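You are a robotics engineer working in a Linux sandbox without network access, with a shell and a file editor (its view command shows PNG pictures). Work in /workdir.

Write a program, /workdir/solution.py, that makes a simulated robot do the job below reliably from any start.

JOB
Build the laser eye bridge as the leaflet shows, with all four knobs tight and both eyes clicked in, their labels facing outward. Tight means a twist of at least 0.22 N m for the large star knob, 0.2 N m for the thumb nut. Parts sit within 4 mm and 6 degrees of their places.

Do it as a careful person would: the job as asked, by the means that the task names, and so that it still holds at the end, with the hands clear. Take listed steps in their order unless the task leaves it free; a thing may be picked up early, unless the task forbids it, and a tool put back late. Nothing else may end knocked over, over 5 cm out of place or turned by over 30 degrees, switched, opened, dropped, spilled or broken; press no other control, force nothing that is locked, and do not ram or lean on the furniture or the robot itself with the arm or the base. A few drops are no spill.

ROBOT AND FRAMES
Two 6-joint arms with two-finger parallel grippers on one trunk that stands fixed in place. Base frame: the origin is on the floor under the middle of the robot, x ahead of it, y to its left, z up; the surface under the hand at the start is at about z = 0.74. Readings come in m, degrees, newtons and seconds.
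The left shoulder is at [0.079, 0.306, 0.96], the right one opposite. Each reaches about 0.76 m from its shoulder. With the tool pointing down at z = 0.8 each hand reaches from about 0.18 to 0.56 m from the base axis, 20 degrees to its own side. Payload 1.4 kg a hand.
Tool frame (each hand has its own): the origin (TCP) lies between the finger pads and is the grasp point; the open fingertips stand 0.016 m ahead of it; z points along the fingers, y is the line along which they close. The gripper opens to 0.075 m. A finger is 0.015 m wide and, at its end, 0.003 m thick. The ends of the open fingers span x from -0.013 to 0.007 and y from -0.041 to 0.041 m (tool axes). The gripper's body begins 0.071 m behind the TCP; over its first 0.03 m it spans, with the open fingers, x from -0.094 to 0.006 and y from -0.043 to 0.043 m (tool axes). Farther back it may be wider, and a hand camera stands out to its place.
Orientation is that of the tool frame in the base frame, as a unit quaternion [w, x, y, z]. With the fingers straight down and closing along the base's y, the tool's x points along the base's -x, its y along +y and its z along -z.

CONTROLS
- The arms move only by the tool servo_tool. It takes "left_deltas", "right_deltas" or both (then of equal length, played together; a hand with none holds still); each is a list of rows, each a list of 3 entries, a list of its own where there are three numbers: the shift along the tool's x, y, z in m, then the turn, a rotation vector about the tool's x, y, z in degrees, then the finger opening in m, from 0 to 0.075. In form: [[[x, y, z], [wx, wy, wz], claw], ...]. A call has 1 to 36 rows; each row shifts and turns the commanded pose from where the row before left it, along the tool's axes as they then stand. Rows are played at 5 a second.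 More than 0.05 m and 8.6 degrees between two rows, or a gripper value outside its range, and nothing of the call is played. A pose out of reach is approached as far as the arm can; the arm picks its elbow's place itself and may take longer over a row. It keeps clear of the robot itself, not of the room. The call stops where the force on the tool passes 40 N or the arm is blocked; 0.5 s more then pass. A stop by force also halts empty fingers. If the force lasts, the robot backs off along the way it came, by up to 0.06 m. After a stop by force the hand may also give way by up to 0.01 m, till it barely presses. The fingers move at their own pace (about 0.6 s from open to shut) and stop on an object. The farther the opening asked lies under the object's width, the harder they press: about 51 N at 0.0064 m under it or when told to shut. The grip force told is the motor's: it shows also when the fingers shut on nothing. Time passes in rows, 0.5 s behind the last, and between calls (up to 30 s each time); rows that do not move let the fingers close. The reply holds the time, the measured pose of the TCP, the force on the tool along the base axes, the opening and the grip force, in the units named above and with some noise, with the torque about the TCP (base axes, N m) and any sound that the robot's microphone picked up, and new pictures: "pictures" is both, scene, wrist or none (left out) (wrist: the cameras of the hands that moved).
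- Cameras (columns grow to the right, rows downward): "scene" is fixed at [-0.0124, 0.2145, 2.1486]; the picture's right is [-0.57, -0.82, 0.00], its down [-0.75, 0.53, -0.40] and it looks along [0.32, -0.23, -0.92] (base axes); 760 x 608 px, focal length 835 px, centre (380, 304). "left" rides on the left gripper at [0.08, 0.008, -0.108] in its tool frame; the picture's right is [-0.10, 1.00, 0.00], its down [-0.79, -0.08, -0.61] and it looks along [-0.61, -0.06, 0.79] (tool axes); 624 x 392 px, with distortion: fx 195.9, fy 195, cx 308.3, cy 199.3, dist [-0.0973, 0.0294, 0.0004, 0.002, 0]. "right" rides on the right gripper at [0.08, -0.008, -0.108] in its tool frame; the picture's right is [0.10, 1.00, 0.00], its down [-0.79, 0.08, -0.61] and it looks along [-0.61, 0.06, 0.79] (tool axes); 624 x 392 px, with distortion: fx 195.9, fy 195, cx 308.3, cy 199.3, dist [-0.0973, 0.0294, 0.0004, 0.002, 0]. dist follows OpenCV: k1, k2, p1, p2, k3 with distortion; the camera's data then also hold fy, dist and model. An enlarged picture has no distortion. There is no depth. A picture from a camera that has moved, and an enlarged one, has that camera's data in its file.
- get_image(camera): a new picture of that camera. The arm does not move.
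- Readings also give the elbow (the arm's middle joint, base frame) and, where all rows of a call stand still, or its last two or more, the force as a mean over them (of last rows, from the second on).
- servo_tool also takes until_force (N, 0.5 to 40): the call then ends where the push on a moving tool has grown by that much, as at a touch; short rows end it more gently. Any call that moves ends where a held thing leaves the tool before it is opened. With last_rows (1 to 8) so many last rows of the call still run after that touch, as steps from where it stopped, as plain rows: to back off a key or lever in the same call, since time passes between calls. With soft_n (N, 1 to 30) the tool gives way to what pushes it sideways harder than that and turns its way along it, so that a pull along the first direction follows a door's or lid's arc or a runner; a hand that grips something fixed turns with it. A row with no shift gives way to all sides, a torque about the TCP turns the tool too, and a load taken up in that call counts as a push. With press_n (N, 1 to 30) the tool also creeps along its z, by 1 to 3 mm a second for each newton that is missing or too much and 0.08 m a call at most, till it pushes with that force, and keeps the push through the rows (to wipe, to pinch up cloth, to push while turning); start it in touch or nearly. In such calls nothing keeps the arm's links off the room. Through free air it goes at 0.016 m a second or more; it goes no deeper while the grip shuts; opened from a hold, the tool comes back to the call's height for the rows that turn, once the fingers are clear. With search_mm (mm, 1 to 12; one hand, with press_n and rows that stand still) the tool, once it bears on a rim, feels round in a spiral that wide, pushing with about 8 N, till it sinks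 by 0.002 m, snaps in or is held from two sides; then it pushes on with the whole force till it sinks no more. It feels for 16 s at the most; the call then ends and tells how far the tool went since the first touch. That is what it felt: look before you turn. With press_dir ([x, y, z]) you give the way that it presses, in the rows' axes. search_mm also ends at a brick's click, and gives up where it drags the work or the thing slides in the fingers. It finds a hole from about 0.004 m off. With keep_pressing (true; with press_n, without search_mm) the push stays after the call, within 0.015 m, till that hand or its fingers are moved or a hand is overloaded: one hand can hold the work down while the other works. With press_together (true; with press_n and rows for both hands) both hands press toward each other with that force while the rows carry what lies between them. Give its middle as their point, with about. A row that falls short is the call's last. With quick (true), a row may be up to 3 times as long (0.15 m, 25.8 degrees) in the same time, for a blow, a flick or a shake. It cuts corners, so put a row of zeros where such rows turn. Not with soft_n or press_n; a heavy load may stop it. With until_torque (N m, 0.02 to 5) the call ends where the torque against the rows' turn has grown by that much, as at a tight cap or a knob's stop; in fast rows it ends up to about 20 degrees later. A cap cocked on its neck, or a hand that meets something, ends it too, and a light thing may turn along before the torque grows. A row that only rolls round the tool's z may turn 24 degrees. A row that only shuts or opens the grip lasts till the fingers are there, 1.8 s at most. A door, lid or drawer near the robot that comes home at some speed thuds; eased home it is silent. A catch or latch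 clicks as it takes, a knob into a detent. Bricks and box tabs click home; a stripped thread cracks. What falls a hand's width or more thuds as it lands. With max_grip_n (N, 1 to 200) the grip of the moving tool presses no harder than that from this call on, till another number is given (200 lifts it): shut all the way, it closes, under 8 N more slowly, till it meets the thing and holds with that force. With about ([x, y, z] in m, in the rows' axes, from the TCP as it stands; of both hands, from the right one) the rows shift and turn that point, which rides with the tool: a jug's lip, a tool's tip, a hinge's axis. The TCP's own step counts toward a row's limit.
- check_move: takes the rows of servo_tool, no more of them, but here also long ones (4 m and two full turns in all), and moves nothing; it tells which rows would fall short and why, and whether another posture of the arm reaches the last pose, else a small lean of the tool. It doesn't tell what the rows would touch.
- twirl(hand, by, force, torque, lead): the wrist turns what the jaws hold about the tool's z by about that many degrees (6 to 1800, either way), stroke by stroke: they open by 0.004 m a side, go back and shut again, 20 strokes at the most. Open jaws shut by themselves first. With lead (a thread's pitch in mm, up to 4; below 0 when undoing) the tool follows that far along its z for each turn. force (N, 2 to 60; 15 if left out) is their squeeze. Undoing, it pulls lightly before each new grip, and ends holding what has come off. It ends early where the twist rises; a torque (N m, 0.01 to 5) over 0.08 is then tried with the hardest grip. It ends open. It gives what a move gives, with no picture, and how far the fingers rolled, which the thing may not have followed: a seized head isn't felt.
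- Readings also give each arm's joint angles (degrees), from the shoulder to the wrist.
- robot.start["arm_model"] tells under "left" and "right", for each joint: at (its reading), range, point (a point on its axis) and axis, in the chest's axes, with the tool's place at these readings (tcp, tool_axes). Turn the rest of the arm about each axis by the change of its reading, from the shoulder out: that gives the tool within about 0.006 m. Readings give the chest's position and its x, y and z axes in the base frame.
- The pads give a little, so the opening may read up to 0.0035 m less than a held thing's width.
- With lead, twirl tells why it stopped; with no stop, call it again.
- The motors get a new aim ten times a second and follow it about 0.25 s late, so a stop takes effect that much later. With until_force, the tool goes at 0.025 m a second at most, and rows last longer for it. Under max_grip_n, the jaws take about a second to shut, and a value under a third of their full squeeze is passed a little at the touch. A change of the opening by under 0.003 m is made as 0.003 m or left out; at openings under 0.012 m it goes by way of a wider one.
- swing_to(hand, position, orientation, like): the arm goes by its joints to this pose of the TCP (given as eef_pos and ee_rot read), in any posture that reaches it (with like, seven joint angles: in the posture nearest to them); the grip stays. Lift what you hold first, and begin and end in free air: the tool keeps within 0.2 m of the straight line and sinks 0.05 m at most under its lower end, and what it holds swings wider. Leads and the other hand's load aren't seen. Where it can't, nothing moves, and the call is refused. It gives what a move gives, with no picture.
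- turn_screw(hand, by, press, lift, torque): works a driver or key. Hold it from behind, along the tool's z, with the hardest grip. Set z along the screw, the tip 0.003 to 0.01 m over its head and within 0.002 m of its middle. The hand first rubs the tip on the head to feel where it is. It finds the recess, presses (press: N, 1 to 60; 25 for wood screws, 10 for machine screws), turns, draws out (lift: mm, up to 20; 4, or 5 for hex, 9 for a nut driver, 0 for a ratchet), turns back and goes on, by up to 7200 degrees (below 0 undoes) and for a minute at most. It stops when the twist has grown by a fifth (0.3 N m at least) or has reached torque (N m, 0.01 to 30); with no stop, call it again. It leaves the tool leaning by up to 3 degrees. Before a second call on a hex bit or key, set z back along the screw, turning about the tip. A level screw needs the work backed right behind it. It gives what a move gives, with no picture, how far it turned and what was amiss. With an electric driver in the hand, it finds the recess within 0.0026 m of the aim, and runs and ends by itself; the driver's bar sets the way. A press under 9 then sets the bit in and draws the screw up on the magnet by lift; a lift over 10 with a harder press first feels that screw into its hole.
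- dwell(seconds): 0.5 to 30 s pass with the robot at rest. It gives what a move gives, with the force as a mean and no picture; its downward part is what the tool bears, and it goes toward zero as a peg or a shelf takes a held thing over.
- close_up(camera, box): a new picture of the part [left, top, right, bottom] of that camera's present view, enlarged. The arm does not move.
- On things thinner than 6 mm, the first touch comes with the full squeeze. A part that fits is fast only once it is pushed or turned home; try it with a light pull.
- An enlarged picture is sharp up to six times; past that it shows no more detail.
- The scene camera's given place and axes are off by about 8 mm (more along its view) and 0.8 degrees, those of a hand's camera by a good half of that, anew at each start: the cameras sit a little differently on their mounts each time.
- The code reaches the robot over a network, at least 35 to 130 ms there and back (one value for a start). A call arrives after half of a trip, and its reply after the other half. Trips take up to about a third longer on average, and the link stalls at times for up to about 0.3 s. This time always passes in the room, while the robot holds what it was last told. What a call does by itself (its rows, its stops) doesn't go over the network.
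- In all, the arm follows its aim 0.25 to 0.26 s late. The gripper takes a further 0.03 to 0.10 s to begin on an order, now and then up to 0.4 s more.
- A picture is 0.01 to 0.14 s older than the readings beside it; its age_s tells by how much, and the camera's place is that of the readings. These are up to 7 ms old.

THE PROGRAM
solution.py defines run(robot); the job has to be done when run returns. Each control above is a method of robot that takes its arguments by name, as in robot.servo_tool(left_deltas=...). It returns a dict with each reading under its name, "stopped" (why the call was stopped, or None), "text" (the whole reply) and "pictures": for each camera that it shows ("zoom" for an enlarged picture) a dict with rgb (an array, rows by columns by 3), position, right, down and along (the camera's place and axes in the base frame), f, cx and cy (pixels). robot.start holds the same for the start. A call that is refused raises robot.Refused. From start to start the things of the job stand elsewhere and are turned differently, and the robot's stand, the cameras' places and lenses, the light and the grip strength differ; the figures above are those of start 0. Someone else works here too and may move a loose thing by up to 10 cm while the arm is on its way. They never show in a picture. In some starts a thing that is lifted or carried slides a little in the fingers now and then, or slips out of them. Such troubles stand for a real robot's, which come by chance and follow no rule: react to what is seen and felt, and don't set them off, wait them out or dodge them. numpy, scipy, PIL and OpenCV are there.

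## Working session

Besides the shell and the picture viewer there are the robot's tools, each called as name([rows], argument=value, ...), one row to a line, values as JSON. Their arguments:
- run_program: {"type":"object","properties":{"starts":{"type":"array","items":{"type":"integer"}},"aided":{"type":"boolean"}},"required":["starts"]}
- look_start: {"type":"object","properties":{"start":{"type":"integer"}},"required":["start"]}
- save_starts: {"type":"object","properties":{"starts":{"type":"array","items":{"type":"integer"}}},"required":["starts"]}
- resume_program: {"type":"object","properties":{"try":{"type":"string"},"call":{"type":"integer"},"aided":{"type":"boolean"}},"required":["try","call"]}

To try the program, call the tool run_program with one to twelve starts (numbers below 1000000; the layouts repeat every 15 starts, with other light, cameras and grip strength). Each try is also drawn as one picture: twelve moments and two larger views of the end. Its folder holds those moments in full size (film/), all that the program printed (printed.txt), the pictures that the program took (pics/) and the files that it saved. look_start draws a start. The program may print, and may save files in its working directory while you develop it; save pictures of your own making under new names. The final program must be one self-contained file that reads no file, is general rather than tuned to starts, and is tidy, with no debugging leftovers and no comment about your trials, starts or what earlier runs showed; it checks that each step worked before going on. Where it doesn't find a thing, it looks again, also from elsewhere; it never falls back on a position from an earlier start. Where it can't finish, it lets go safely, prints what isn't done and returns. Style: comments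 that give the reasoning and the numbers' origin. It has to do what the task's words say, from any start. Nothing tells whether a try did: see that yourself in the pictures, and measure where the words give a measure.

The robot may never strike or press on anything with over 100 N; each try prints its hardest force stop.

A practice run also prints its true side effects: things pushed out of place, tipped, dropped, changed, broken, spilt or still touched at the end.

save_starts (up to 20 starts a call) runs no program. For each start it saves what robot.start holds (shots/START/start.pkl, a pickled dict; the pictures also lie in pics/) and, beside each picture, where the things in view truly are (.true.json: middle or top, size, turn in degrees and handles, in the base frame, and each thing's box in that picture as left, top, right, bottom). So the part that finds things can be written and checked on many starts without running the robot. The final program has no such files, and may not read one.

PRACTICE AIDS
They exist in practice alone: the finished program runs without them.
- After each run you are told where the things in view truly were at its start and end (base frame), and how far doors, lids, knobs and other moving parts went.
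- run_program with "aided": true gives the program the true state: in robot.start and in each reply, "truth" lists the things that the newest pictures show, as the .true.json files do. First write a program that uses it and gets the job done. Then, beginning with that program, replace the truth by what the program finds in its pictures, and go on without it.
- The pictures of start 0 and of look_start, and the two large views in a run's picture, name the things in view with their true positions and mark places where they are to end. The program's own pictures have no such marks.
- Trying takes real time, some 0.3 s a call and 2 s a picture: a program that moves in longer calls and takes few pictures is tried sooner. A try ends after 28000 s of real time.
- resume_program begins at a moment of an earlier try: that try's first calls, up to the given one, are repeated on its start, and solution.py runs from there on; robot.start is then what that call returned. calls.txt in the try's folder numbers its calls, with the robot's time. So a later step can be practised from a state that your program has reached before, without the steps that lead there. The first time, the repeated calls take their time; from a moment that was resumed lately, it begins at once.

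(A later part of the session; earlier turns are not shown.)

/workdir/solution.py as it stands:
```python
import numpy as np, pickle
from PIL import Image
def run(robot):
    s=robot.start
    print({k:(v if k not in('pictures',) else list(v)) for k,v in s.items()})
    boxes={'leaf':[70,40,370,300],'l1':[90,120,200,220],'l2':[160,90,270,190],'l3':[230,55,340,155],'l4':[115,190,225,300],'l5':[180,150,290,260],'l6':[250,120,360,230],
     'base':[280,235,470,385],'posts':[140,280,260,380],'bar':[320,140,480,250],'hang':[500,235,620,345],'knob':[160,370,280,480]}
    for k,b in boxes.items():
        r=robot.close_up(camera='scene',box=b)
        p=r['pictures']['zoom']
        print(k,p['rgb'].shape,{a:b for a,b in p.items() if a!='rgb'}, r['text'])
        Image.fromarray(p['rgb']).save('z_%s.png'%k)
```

View /workdir/v.png

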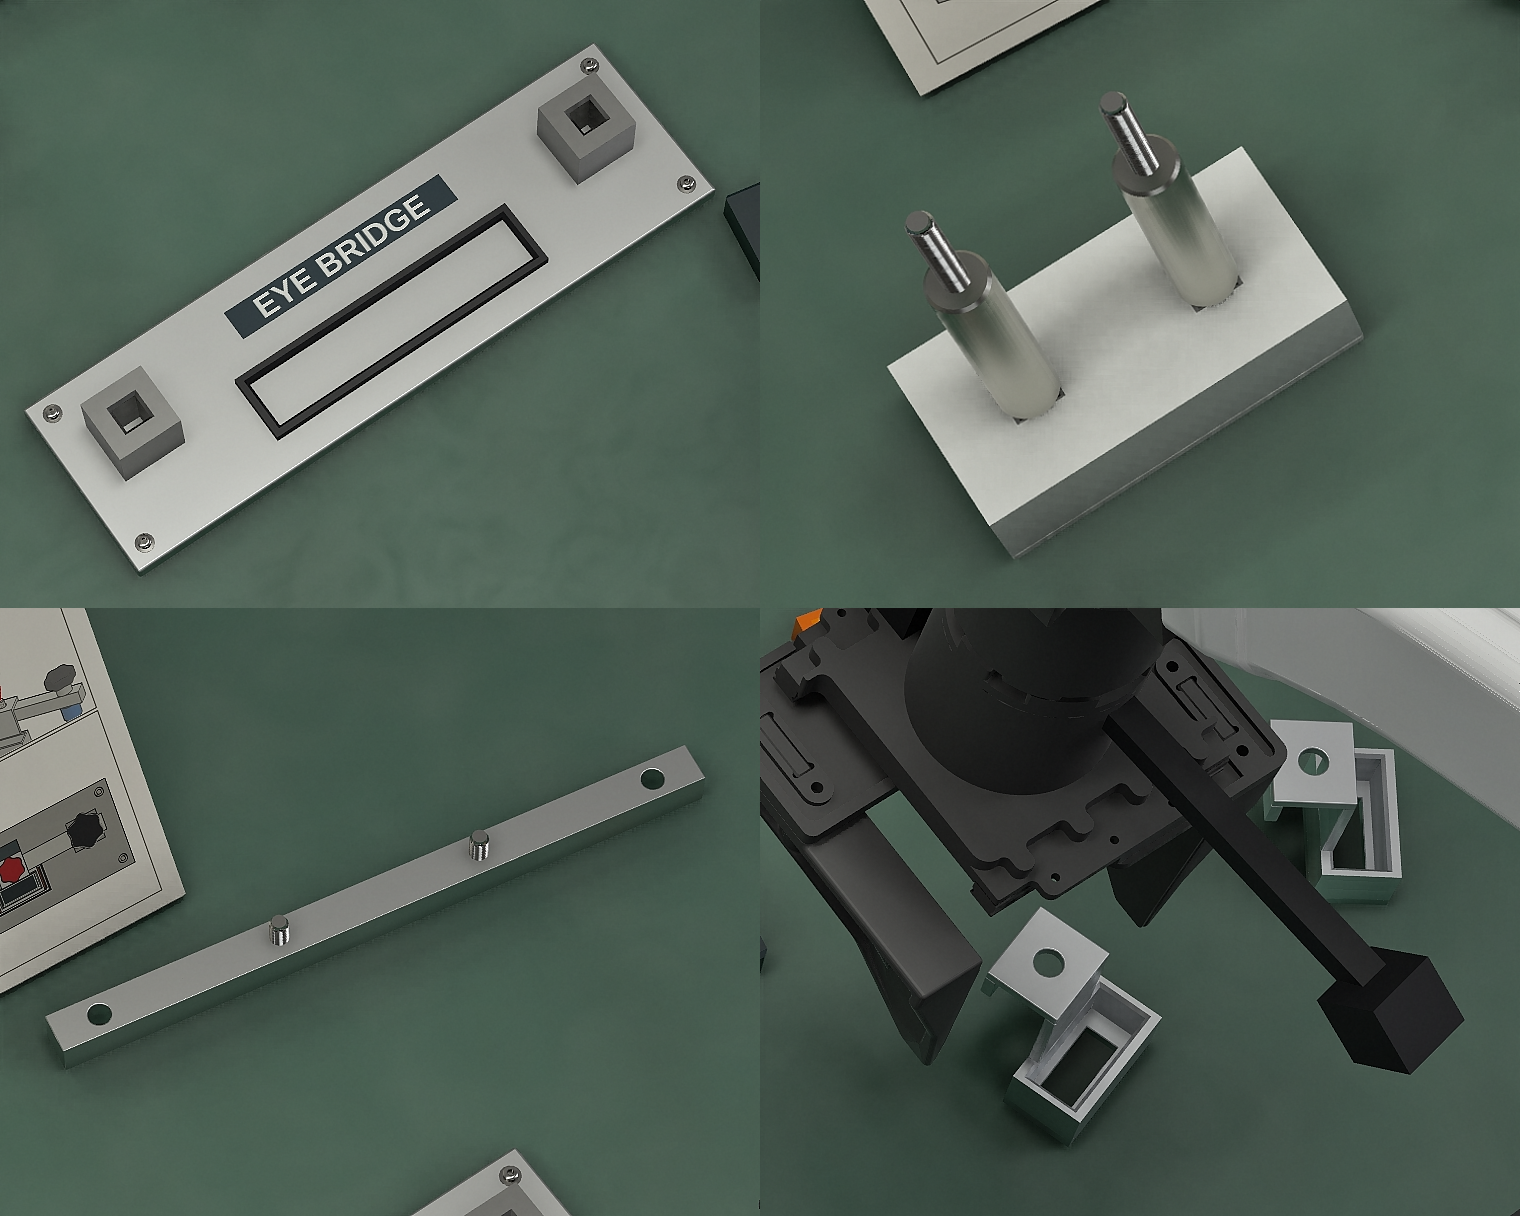

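View /workdir/v0.png

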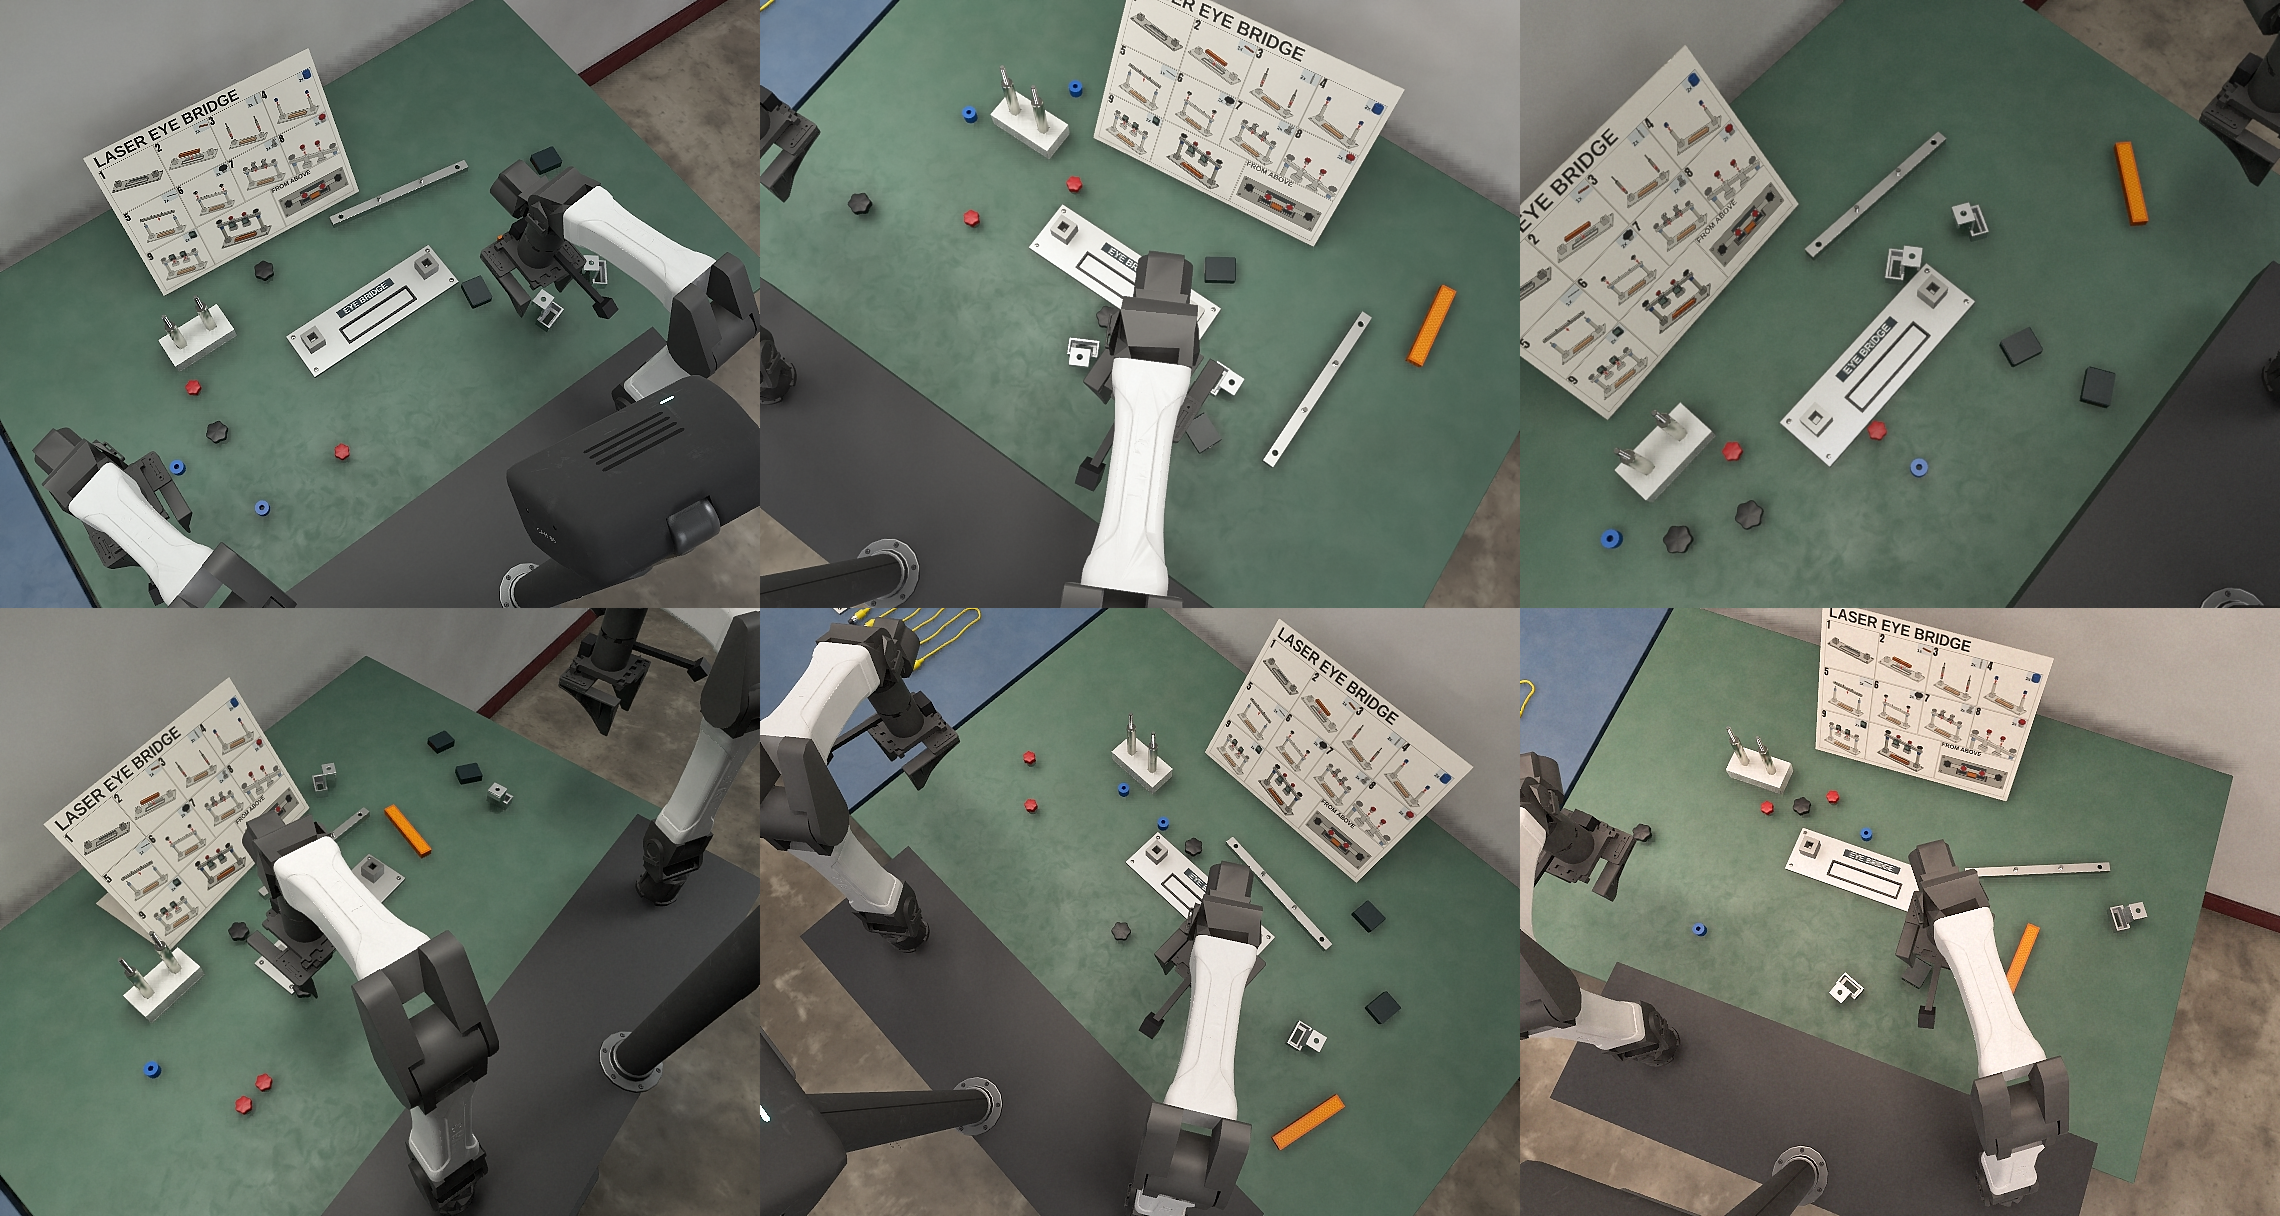

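```bash
cd /workdir; python3 -c "
import cv2,numpy as np,json,pickle
ims=[pickle.load(open('shots/%d/start.pkl'%i,'rb'))['pictures']['scene']['rgb'][:,:,::-1] for i in range(15)]
l=ims[6:]
cv2.imwrite('v.png',cv2.resize(np.vstack([np.hstack(l[:3]),np.hstack(l[3:6]),np.hstack(l[6:])]),None,fx=.75,fy=.75,interpolation=cv2.INTER_AREA))
for i in range(15):
    T={}
    for c in ['scene','left','right']:
        for t in json.load(open('shots/%d/pics/000_%s.true.json'%(i,c)))['things']:
            T[(t['name'],tuple(t['centre']))]=t
    print(i,'; '.join('%s %d,%d y%d%s'%(k[0].split()[-1],k[1][0]*1000,k[1][1]*1000,t['yaw'],(' t%d'%t['tilt'] if t['tilt'] not in(0,90) else '')) for k,t in sorted(T.items())))
    print('   ',set((t['name'].split()[-1],tuple(t['size']),tuple(t['foot_top_z'])) for t in T.values()) if i in(1,7,10,14) else '')
"
```

```text
0 post 630,160 y-90; post 630,220 y-90; bar 665,-280 y-100; spacer 310,256 y-21; spacer 450,337 y-55; knob 461,251 y108; knob 672,23 y63; eye 414,-272 y-101; eye 558,-557 y-10; strip 450,-437 y-104; hanger 310,-345 y-74; hanger 319,-466 y-38; nut 309,96 y-121; nut 553,244 y-95
    
1 post 630,260 y-90; post 630,320 y-90; bar 523,-354 y-1; spacer 587,391 y-44; spacer 734,270 y52; knob 349,432 y-78; knob 425,-20 y-99; eye 360,-243 y156; eye 598,-122 y33; strip 713,-452 y-174; hanger 353,-22 y118; hanger 442,-227 y-179; nut 434,263 y-108; nut 581,160 y-92
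    {('post', (0.019, 0.019, 0.154), (0.746, 0.9)), ('eye', (0.04, 0.017, 0.05), (0.74, 0.757)), ('hanger', (0.047, 0.049, 0.058), (0.74, 0.798)), ('spacer', (0.023, 0.023, 0.018), (0.74, 0.758)), ('strip', (0.14, 0.024, 0.016), (0.74, 0.756)), ('knob', (0.034, 0.036, 0.027), (0.74, 0.767)), ('nut', (0.024, 0.026, 0.027), (0.74, 0.767)), ('bar', (0.29, 0.018, 0.029), (0.74, 0.769))}
2 post 630,260 y-90; post 630,320 y-90; bar 675,-198 y86; spacer 357,82 y-174; spacer 604,416 y30; knob 486,276 y-149; knob 535,358 y-169; eye 237,-171 y25; eye 356,-147 y157; strip 389,-473 y136; hanger 536,-247 y-32; hanger 564,-130 y123; nut 432,82 y0; nut 562,231 y74
    
3 post 630,310 y-90; post 630,370 y-90; bar 628,-46 y86; spacer 396,48 y169; spacer 531,450 y-49; knob 438,190 y134; knob 607,185 y132; eye 516,-415 y144; eye 622,-456 y-18; strip 520,-203 y162; hanger 421,-384 y2; hanger 735,-189 y142; nut 372,395 y167; nut 373,350 y-90
    
4 post 630,260 y-90; post 630,320 y-90; bar 616,-102 y83; spacer 563,277 y45; spacer 564,164 y34; knob 339,60 y-18; knob 567,81 y12; eye 582,-392 y-98; eye 704,-262 y173; strip 328,-421 y-14; hanger 419,-140 y-75; hanger 432,-324 y-168; nut 398,384 y160; nut 471,470 y-156
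    
5 post 630,360 y-90; post 630,420 y-90; bar 619,-218 y-67; spacer 276,366 y129; spacer 574,131 y-69; knob 418,556 y-55; knob 583,275 y101; eye 342,-61 y79; eye 395,-173 y-107; strip 436,-240 y176; hanger 262,53 y70; hanger 583,-406 y-148; nut 555,340 y-128; nut 624,223 y16
    
6 post 630,210 y-90; post 630,270 y-90; bar 619,-233 y-87; spacer 408,-43 y44; spacer 672,84 y17; knob 436,423 y68; knob 597,76 y16; eye 470,-495 y70; eye 545,-310 y-12; strip 675,-447 y-81; hanger 362,-464 y-42; hanger 756,-320 y-125; nut 283,147 y177; nut 551,280 y-154
    
7 post 630,210 y-90; post 630,270 y-90; bar 626,-80 y75; spacer 343,282 y-56; spacer 552,299 y-128; knob 419,47 y86; knob 421,218 y2; eye 371,-228 y122; eye 534,-424 y47; strip 338,-340 y55; hanger 442,-122 y-86; hanger 602,-322 y-30; nut 476,340 y88; nut 627,343 y-20
    {('post', (0.019, 0.019, 0.154), (0.746, 0.9)), ('eye', (0.04, 0.017, 0.05), (0.74, 0.757)), ('hanger', (0.047, 0.049, 0.058), (0.74, 0.798)), ('spacer', (0.023, 0.023, 0.018), (0.74, 0.758)), ('strip', (0.14, 0.024, 0.016), (0.74, 0.756)), ('knob', (0.034, 0.036, 0.027), (0.74, 0.767)), ('nut', (0.024, 0.026, 0.027), (0.74, 0.767)), ('bar', (0.29, 0.018, 0.029), (0.74, 0.769))}
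8 post 630,360 y-90; post 630,420 y-90; bar 345,86 y-84; spacer 564,223 y147; spacer 679,275 y72; knob 426,110 y-17; knob 579,173 y83; eye 556,-92 y-113; eye 762,-323 y-75; strip 443,-286 y69; hanger 455,-103 y-22; hanger 489,-425 y-51; nut 525,430 y-111; nut 741,272 y42
    
9 post 630,360 y-90; post 630,420 y-90; bar 662,-242 y3; spacer 251,452 y88; spacer 599,532 y154; knob 566,144 y-147; knob 594,244 y141; eye 405,16 y-127; eye 562,-103 y-9; strip 405,-138 y153; hanger 422,-265 y-178; hanger 585,-342 y93; nut 382,141 y107; nut 442,299 y-46
    
10 post 630,360 y-90; post 630,420 y-90; bar 698,-297 y-106; spacer 545,503 y-38; spacer 597,114 y66; knob 474,361 y-66; knob 660,498 y24; eye 227,-124 y-179; eye 380,-106 y-136; strip 559,-338 y56; hanger 416,13 y172; hanger 477,-179 y-65; nut 357,172 y-75; nut 595,215 y-179
    {('post', (0.019, 0.019, 0.154), (0.746, 0.9)), ('eye', (0.04, 0.017, 0.05), (0.74, 0.757)), ('hanger', (0.047, 0.049, 0.058), (0.74, 0.798)), ('spacer', (0.023, 0.023, 0.018), (0.74, 0.758)), ('strip', (0.14, 0.024, 0.016), (0.74, 0.756)), ('knob', (0.034, 0.036, 0.027), (0.74, 0.767)), ('nut', (0.024, 0.026, 0.027), (0.74, 0.767)), ('bar', (0.29, 0.018, 0.029), (0.74, 0.769))}
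11 post 630,210 y-90; post 630,270 y-90; bar 662,-182 y-81; spacer 418,70 y-70; spacer 562,29 y51; knob 598,103 y-12; knob 660,107 y33; eye 406,-83 y-105; eye 540,-278 y123; strip 406,-328 y-33; hanger 517,-393 y111; hanger 571,-185 y23; nut 351,88 y-41; nut 459,302 y159
    
12 post 630,360 y-90; post 630,420 y-90; bar 651,-100 y-88; spacer 461,556 y80; spacer 485,391 y-124; knob 422,172 y52; knob 559,234 y-39; eye 378,49 y-42; eye 605,133 y-82; strip 428,-408 y-2; hanger 380,-42 y68; hanger 478,-82 y-64; nut 346,298 y131; nut 639,227 y-53
    
13 post 630,260 y-90; post 630,320 y-90; bar 634,-228 y-89; spacer 433,337 y-29; spacer 601,162 y-167; knob 395,28 y-26; knob 597,36 y136; eye 346,-286 y-85; eye 536,-344 y106; strip 625,-472 y-82; hanger 261,-61 y78; hanger 497,-222 y19; nut 360,122 y29; nut 512,171 y-177
    
14 post 630,160 y-90; post 630,220 y-90; bar 660,-146 y75; spacer 379,-112 y121; spacer 586,73 y58; knob 285,-41 y89; knob 355,193 y-133; eye 371,-174 y-95; eye 455,-554 y95; strip 709,-538 y-50; hanger 396,-353 y-38; hanger 411,-263 y-25; nut 561,270 y133; nut 563,-30 y-134
    {('post', (0.019, 0.019, 0.154), (0.746, 0.9)), ('eye', (0.04, 0.017, 0.05), (0.74, 0.757)), ('hanger', (0.047, 0.049, 0.058), (0.74, 0.798)), ('spacer', (0.023, 0.023, 0.018), (0.74, 0.758)), ('strip', (0.14, 0.024, 0.016), (0.74, 0.756)), ('knob', (0.034, 0.036, 0.027), (0.74, 0.767)), ('nut', (0.024, 0.026, 0.027), (0.74, 0.767)), ('bar', (0.29, 0.018, 0.029), (0.74, 0.769))}
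```

View /workdir/v.png

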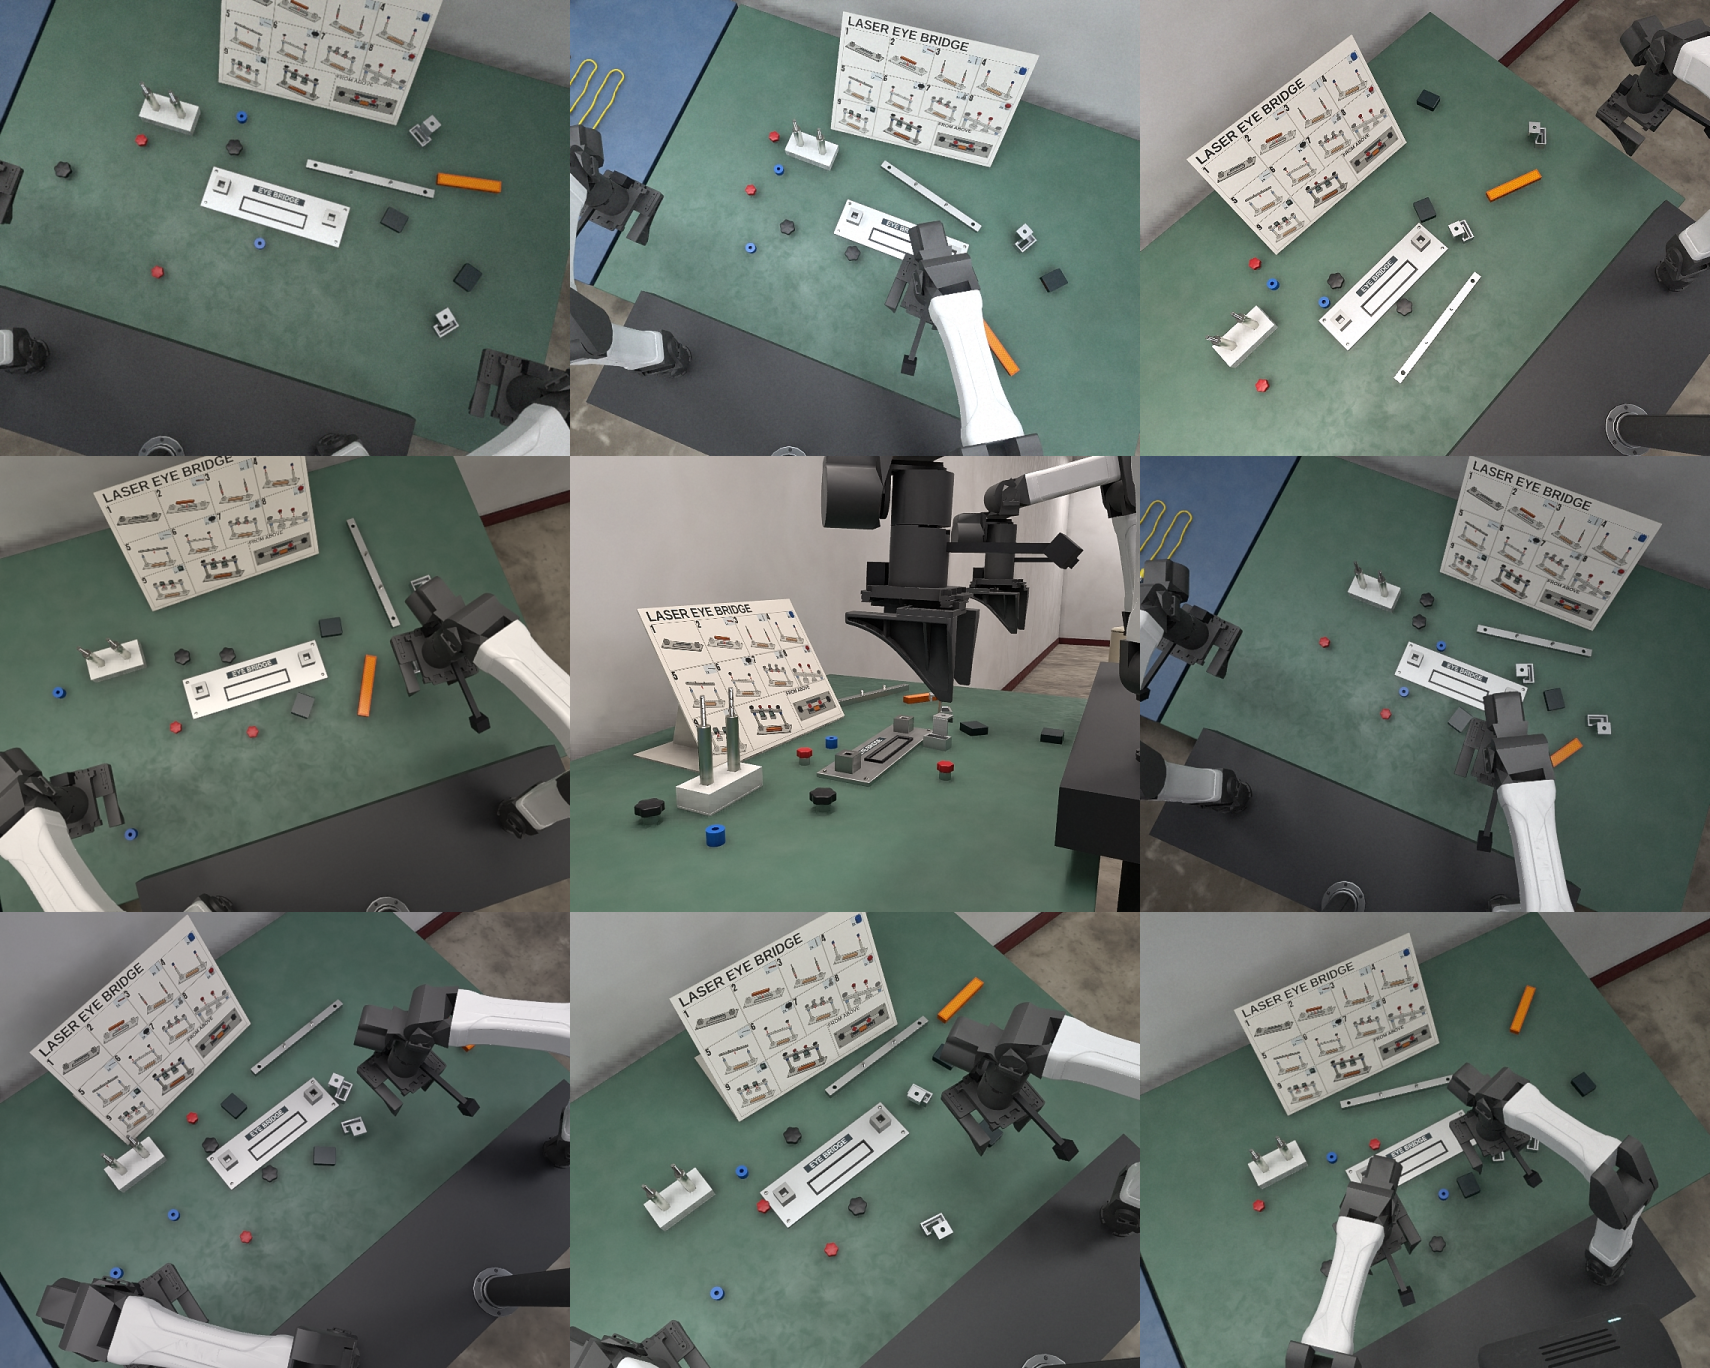

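```bash
mkdir -p /workdir/dev; cd /workdir; python3 -c "
import pickle,numpy as np
for i in [0,3,10,12]:
    p=pickle.load(open('shots/%d/start.pkl'%i,'rb'))
    for h in ['left','right']:
        m=p['arm_model'][h];P=np.array(m['point']);A=np.array(m['axis']);t=np.array(m['tcp']);R=np.array(m['tool_axes'])
        print(i,h,m['at'],np.round([np.linalg.norm(P[3]-P[1]),np.linalg.norm(P[4]-P[3]),np.linalg.norm(P[5]-P[4])],4),np.round(R@(P[5]-t),4),np.round(R@(P[6]-t),4),np.round(R@A[6],4))
        c=p['pictures'][h];print('   ',{k:v for k,v in c.items() if k!='rgb'})
"
cat > dev/exp0.py <<'E'
import numpy as np, pickle, time
from scipy.spatial.transform import Rotation as Rot
def pose(r,h):
    q=r[h+'_ee_rot'];T=np.eye(4);T[:3,:3]=Rot.from_quat([q[1],q[2],q[3],q[0]]).as_matrix();T[:3,3]=r[h+'_eef_pos'];return T
def run(robot):
    h='left'
    t0=time.time()
    def go(rows,tag,**k):
        t=time.time()
        r=robot.servo_tool(left_deltas=rows,**k)
        print(tag,r['time_s'],r['left_eef_pos'],r['left_ee_rot'],r['left_joint angles'],r['left_contact_force'],r['left_moment'],r['left_width'],r['stopped'],round(time.time()-t,2))
        return r
    Z=[[0,0,0],[0,0,0],0.075]
    r=go([Z],'z');print(r['text'])
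    go([Z],'z');go([Z]*5,'z5')
    go([[[-0.02,0,0],[0,0,0],0.075]]*5,'fwd 100')
    go([Z],'z');go([Z]*5,'z5')
    for i in range(8): go([[[-0.001,0,0],[0,0,0],0.075]],'fwd 1')
    for i in range(12): go([[[0.001,0,0],[0,0,0],0.075]],'back 1')
    for i in range(8): go([[[0,0.001,0],[0,0,0],0.075]],'y 1')
    for i in range(12): go([[[0,-0.001,0],[0,0,0],0.075]],'y -1')
    for i in range(8): go([[[0,0,0.001],[0,0,0],0.075]],'down 1')
    for i in range(12): go([[[0,0,-0.001],[0,0,0],0.075]],'up 1')
    for i in range(6): go([[[0,0,0],[0,0,1],0.075]],'roll 1')
    go([Z]*36,'z36')
    print(robot.check_move(left_deltas=[[[-0.3,0,0],[0,0,0],0.075]])['text'])
    for w in [0.075,0.04,0.02,0.0]:
        r=go([[[0,0,0],[0,0,0],w]],'w',pictures='wrist')
        t=time.time();r=robot.close_up(camera='left',box=[212,140,412,300]);print(r['text'],r['pictures']['zoom']['rgb'].shape,time.time()-t,list(r))
E
cp dev/exp0.py solution.py
```

```text
0 left [-17.7, 6.57, 0.0, 100.85, 73.05, 90.59, -17.62] [0.264  0.2523 0.0839] [-0.0817  0.0119 -0.1663] [-0.0441 -0.     -0.131 ] [ 0. -0. -1.]
    {'position': array([0.2218, 0.3995, 1.076 ]), 'right': array([0.0962, 0.9953, 0.008 ]), 'down': array([ 0.7937, -0.0816,  0.6028]), 'along': array([ 0.6006, -0.0516, -0.7979]), 'f': 195.9, 'cx': 308.3, 'cy': 199.3, 'fy': 195.0, 'dist': array([-0.0973,  0.0294,  0.0004,  0.002 ,  0.    ]), 'model': 'radial', 'age_s': 0.021}
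0 right [5.5, -0.56, 0.0, 107.98, 72.66, 89.81, 5.48] [0.264  0.2523 0.0838] [-0.0833  0.0038 -0.1663] [-0.044  0.    -0.131] [-0.  0.  1.]
    {'position': array([ 0.2042, -0.2813,  1.0763]), 'right': array([-0.0972,  0.9952,  0.0051]), 'down': array([0.788 , 0.0738, 0.6112]), 'along': array([ 0.6079,  0.0635, -0.7915]), 'f': 195.9, 'cx': 308.3, 'cy': 199.3, 'fy': 195.0, 'dist': array([-0.0973,  0.0294,  0.0004,  0.002 ,  0.    ]), 'model': 'radial', 'age_s': 0.028}
3 left [16.84, 14.41, 0.0, 90.98, 75.0, 90.64, 16.92] [0.264  0.2523 0.0839] [-0.0818 -0.0115 -0.1662] [-0.0441 -0.     -0.131 ] [ 0. -0. -1.]
    {'position': array([0.258 , 0.2105, 1.0772]), 'right': array([0.0952, 0.9954, 0.0137]), 'down': array([ 0.7891, -0.0838,  0.6085]), 'along': array([ 0.6068, -0.0472, -0.7934]), 'f': 195.9, 'cx': 308.3, 'cy': 199.3, 'fy': 195.0, 'dist': array([-0.0973,  0.0294,  0.0004,  0.002 ,  0.    ]), 'model': 'radial', 'age_s': 0.13}
3 right [-30.15, 5.36, 0.0, 90.45, 83.77, 90.56, -30.01] [0.264  0.2523 0.0839] [-0.0783 -0.0197 -0.1663] [-0.0441  0.     -0.1309] [-0.      0.      0.9999]
    {'position': array([ 0.1918, -0.4559,  1.1261]), 'right': array([-0.0957,  0.9954, -0.0107]), 'down': array([0.7862, 0.0822, 0.6124]), 'along': array([ 0.6104,  0.0502, -0.7905]), 'f': 195.9, 'cx': 308.3, 'cy': 199.3, 'fy': 195.0, 'dist': array([-0.0973,  0.0294,  0.0004,  0.002 ,  0.    ]), 'model': 'radial', 'age_s': 0.113}
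10 left [-33.64, 5.13, 0.0, 102.24, 72.33, 90.57, -33.47] [0.2639 0.2523 0.0838] [-0.077   0.0218 -0.1663] [-0.044   0.     -0.1311] [ 0.     -0.     -0.9999]
    {'position': array([0.1814, 0.4718, 1.0756]), 'right': array([0.0942, 0.9955, 0.0127]), 'down': array([ 0.7873, -0.0823,  0.6111]), 'along': array([ 0.6093, -0.0475, -0.7915]), 'f': 195.9, 'cx': 308.3, 'cy': 199.3, 'fy': 195.0, 'dist': array([-0.0973,  0.0294,  0.0004,  0.002 ,  0.    ]), 'model': 'radial', 'age_s': 0.05}
10 right [30.59, 14.59, 0.0, 90.66, 74.51, 89.6, 30.34] [0.264  0.2522 0.0839] [-0.0781  0.0199 -0.1663] [-0.044 -0.    -0.131] [-0.     -0.      1.0001]
    {'position': array([ 0.2284, -0.1349,  1.0772]), 'right': array([-0.1021,  0.9948,  0.0099]), 'down': array([0.786 , 0.0746, 0.6137]), 'along': array([ 0.6097,  0.0705, -0.7895]), 'f': 195.9, 'cx': 308.3, 'cy': 199.3, 'fy': 195.0, 'dist': array([-0.0973,  0.0294,  0.0004,  0.002 ,  0.    ]), 'model': 'radial', 'age_s': 0.032}
12 left [-39.69, 4.84, 0.0, 89.03, 85.81, 90.73, -39.77] [0.264  0.2523 0.0839] [-0.0744  0.0253 -0.1663] [-0.044  0.    -0.131] [-0.  0. -1.]
    {'position': array([0.1592, 0.4946, 1.1353]), 'right': array([0.0984, 0.9951, 0.0126]), 'down': array([ 0.7881, -0.0856,  0.6096]), 'along': array([ 0.6076, -0.05  , -0.7927]), 'f': 195.9, 'cx': 308.3, 'cy': 199.3, 'fy': 195.0, 'dist': array([-0.0973,  0.0294,  0.0004,  0.002 ,  0.    ]), 'model': 'radial', 'age_s': 0.021}
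12 right [34.16, 20.93, 0.0, 82.28, 76.53, 90.39, 34.02] [0.264  0.2522 0.0839] [-0.0767  0.0221 -0.1663] [-0.044  0.    -0.131] [ 0.     -0.      1.0001]
    {'position': array([ 0.2408, -0.1018,  1.0764]), 'right': array([-0.1008,  0.9949, -0.0046]), 'down': array([0.7806, 0.082 , 0.6197]), 'along': array([ 0.6169,  0.0589, -0.7848]), 'f': 195.9, 'cx': 308.3, 'cy': 199.3, 'fy': 195.0, 'dist': array([-0.0973,  0.0294,  0.0004,  0.002 ,  0.    ]), 'model': 'radial', 'age_s': 0.044}
```

run_program(starts=[0])

```text
start 0: the program ran to its end; ended at 68 s after 82 calls; force stops 0; side effects: none; picture: runs/003_start0/film.png
truly, at the start (base frame, m): cross bar middle [0.665, -0.28, 0.754], turned -100.0 degrees; bridge post middle [0.63, 0.22, 0.823], turned -90.0 degrees; height spacer middle [0.45, 0.337, 0.749], turned -55.0 degrees; sensor hanger middle [0.31, -0.345, 0.769], turned -74.0 degrees; bridge post middle [0.63, 0.16, 0.823], turned -90.0 degrees; height spacer middle [0.31, 0.256, 0.749], turned -21.0 degrees; sensor hanger middle [0.319, -0.466, 0.769], turned -38.0 degrees; reflector strip middle [0.45, -0.437, 0.748], turned -104.0 degrees; large star knob middle [0.672, 0.023, 0.753], turned 63.0 degrees; thumb nut middle [0.553, 0.244, 0.753], turned -95.0 degrees; laser eye middle [0.558, -0.557, 0.748], turned -10.0 degrees; large star knob middle [0.461, 0.251, 0.753], turned 108.0 degrees; thumb nut middle [0.309, 0.096, 0.753], turned -121.0 degrees; laser eye middle [0.414, -0.272, 0.748], turned -101.0 degrees
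truly, at the end (base frame, m): cross bar middle [0.665, -0.28, 0.754], turned -100.0 degrees; bridge post middle [0.63, 0.22, 0.823], turned -90.0 degrees; height spacer middle [0.45, 0.337, 0.749], turned -55.0 degrees; sensor hanger middle [0.31, -0.345, 0.769], turned -74.0 degrees; bridge post middle [0.63, 0.16, 0.823], turned -90.0 degrees; height spacer middle [0.31, 0.256, 0.749], turned -21.0 degrees; sensor hanger middle [0.319, -0.466, 0.769], turned -38.0 degrees; reflector strip middle [0.45, -0.437, 0.748], turned -104.0 degrees; large star knob middle [0.672, 0.023, 0.753], turned 63.0 degrees; thumb nut middle [0.553, 0.244, 0.753], turned -95.0 degrees; laser eye middle [0.558, -0.557, 0.748], turned -10.0 degrees; large star knob middle [0.461, 0.251, 0.753], turned 108.0 degrees; thumb nut middle [0.309, 0.096, 0.753], turned -121.0 degrees; laser eye middle [0.414, -0.272, 0.748], turned -101.0 degrees
.1, 0.0, 73.2, 80.0, 90.5, -13.7] [0.1, 1.2, -2.0] [0.03, -0.03, 0.04] 0.0749 None 0.34
roll 1 53.7 [0.3968, 0.3902, 0.9649] [-0.012, 0.012, 1.0, 0.002] [-13.0, 28.1, 0.0, 73.2, 80.0, 90.5, -14.3] [-0.7, -0.7, -1.9] [0.01, -0.02, 0.11] 0.0749 None 0.47
roll 1 54.4 [0.3968, 0.3905, 0.9649] [-0.012, 0.021, 1.0, 0.002] [-12.9, 28.1, 0.0, 73.2, 80.0, 90.5, -15.2] [0.4, 0.1, -1.9] [0.01, -0.02, 0.02] 0.0749 None 0.32
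roll 1 55.2 [0.3969, 0.3904, 0.9646] [-0.012, 0.029, 1.0, 0.002] [-12.8, 28.1, 0.0, 73.2, 80.0, 90.5, -16.0] [1.7, 1.1, -0.1] [0.01, 0.0, 0.04] 0.0749 None 0.32
roll 1 55.9 [0.3972, 0.3902, 0.9646] [-0.012, 0.037, 0.999, 0.001] [-12.6, 28.1, 0.0, 73.2, 80.0, 90.5, -16.9] [2.2, 1.1, 0.5] [0.0, 0.0, 0.03] 0.0749 None 0.33
roll 1 56.7 [0.3974, 0.3898, 0.9646] [-0.012, 0.045, 0.999, 0.001] [-12.5, 28.1, 0.0, 73.2, 80.0, 90.5, -17.7] [2.0, 1.6, 0.7] [0.01, -0.06, 0.04] 0.0749 None 0.33
z36 64.5 [0.3974, 0.3898, 0.9646] [-0.012, 0.045, 0.999, 0.001] [-12.5, 28.1, 0.0, 73.2, 80.0, 90.5, -17.7] [2.8, 0.4, -0.5] [0.02, -0.03, -0.02] 0.0749 None 2.67
left hand would fall short: row 1 (row 1: joint 4 at its end (1 is at the shoulder); short by 0.248 m and 0.0 degrees; no clear posture reaches the last pose from here)
w 65.3 [0.3974, 0.3898, 0.9646] [-0.012, 0.045, 0.999, 0.001] [-12.5, 28.1, 0.0, 73.2, 80.0, 90.5, -17.7] [3.4, 1.1, -0.7] [0.01, 0.0, 0.02] 0.0749 None 0.76
2.31 times; it has an f, cx and cy of its own (388, 624, 3) 0.3943641185760498 ['stopped', 'text', '2.31 times; it has an f, cx and cy of its own', 'pictures']
w 66.3 [0.3974, 0.3899, 0.9651] [-0.011, 0.045, 0.999, 0.001] [-12.5, 28.0, 0.0, 73.2, 80.0, 90.5, -17.7] [2.1, 1.9, 0.4] [-0.01, 0.0, 0.03] 0.04 None 0.78
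2.31 times; it has an f, cx and cy of its own (388, 624, 3) 0.3723888397216797 ['stopped', 'text', '2.31 times; it has an f, cx and cy of its own', 'pictures']
w 67.3 [0.3976, 0.3901, 0.9652] [-0.01, 0.045, 0.999, 0.002] [-12.5, 27.9, 0.0, 73.2, 79.9, 90.5, -17.7] [3.6, 0.8, 0.3] [-0.01, -0.02, 0.04] 0.02 None 0.74
2.31 times; it has an f, cx and cy of its own (388, 624, 3) 0.3412795066833496 ['stopped', 'text', '2.31 times; it has an f, cx and cy of its own', 'pictures']
w 68.4 [0.3976, 0.3901, 0.9657] [-0.009, 0.045, 0.999, 0.002] [-12.5, 27.8, 0.0, 73.3, 79.9, 90.5, -17.7] [3.4, 1.2, 0.4] [0.04, 0.03, 0.04] 0.0 None 0.76
2.31 times; it has an f, cx and cy of its own (388, 624, 3) 0.3566884994506836 ['stopped', 'text', '2.31 times; it has an f, cx and cy of its own', 'pictures']
```

```bash
cd /workdir; cat runs/002*/printed.txt | cut -c1-220; head -5 runs/002*/calls.txt; ls runs/002*/pics
```

```text
cat: 'runs/002*/printed.txt': No such file or directory
head: cannot open 'runs/002*/calls.txt' for reading: No such file or directory
ls: cannot access 'runs/002*/pics': No such file or directory
```

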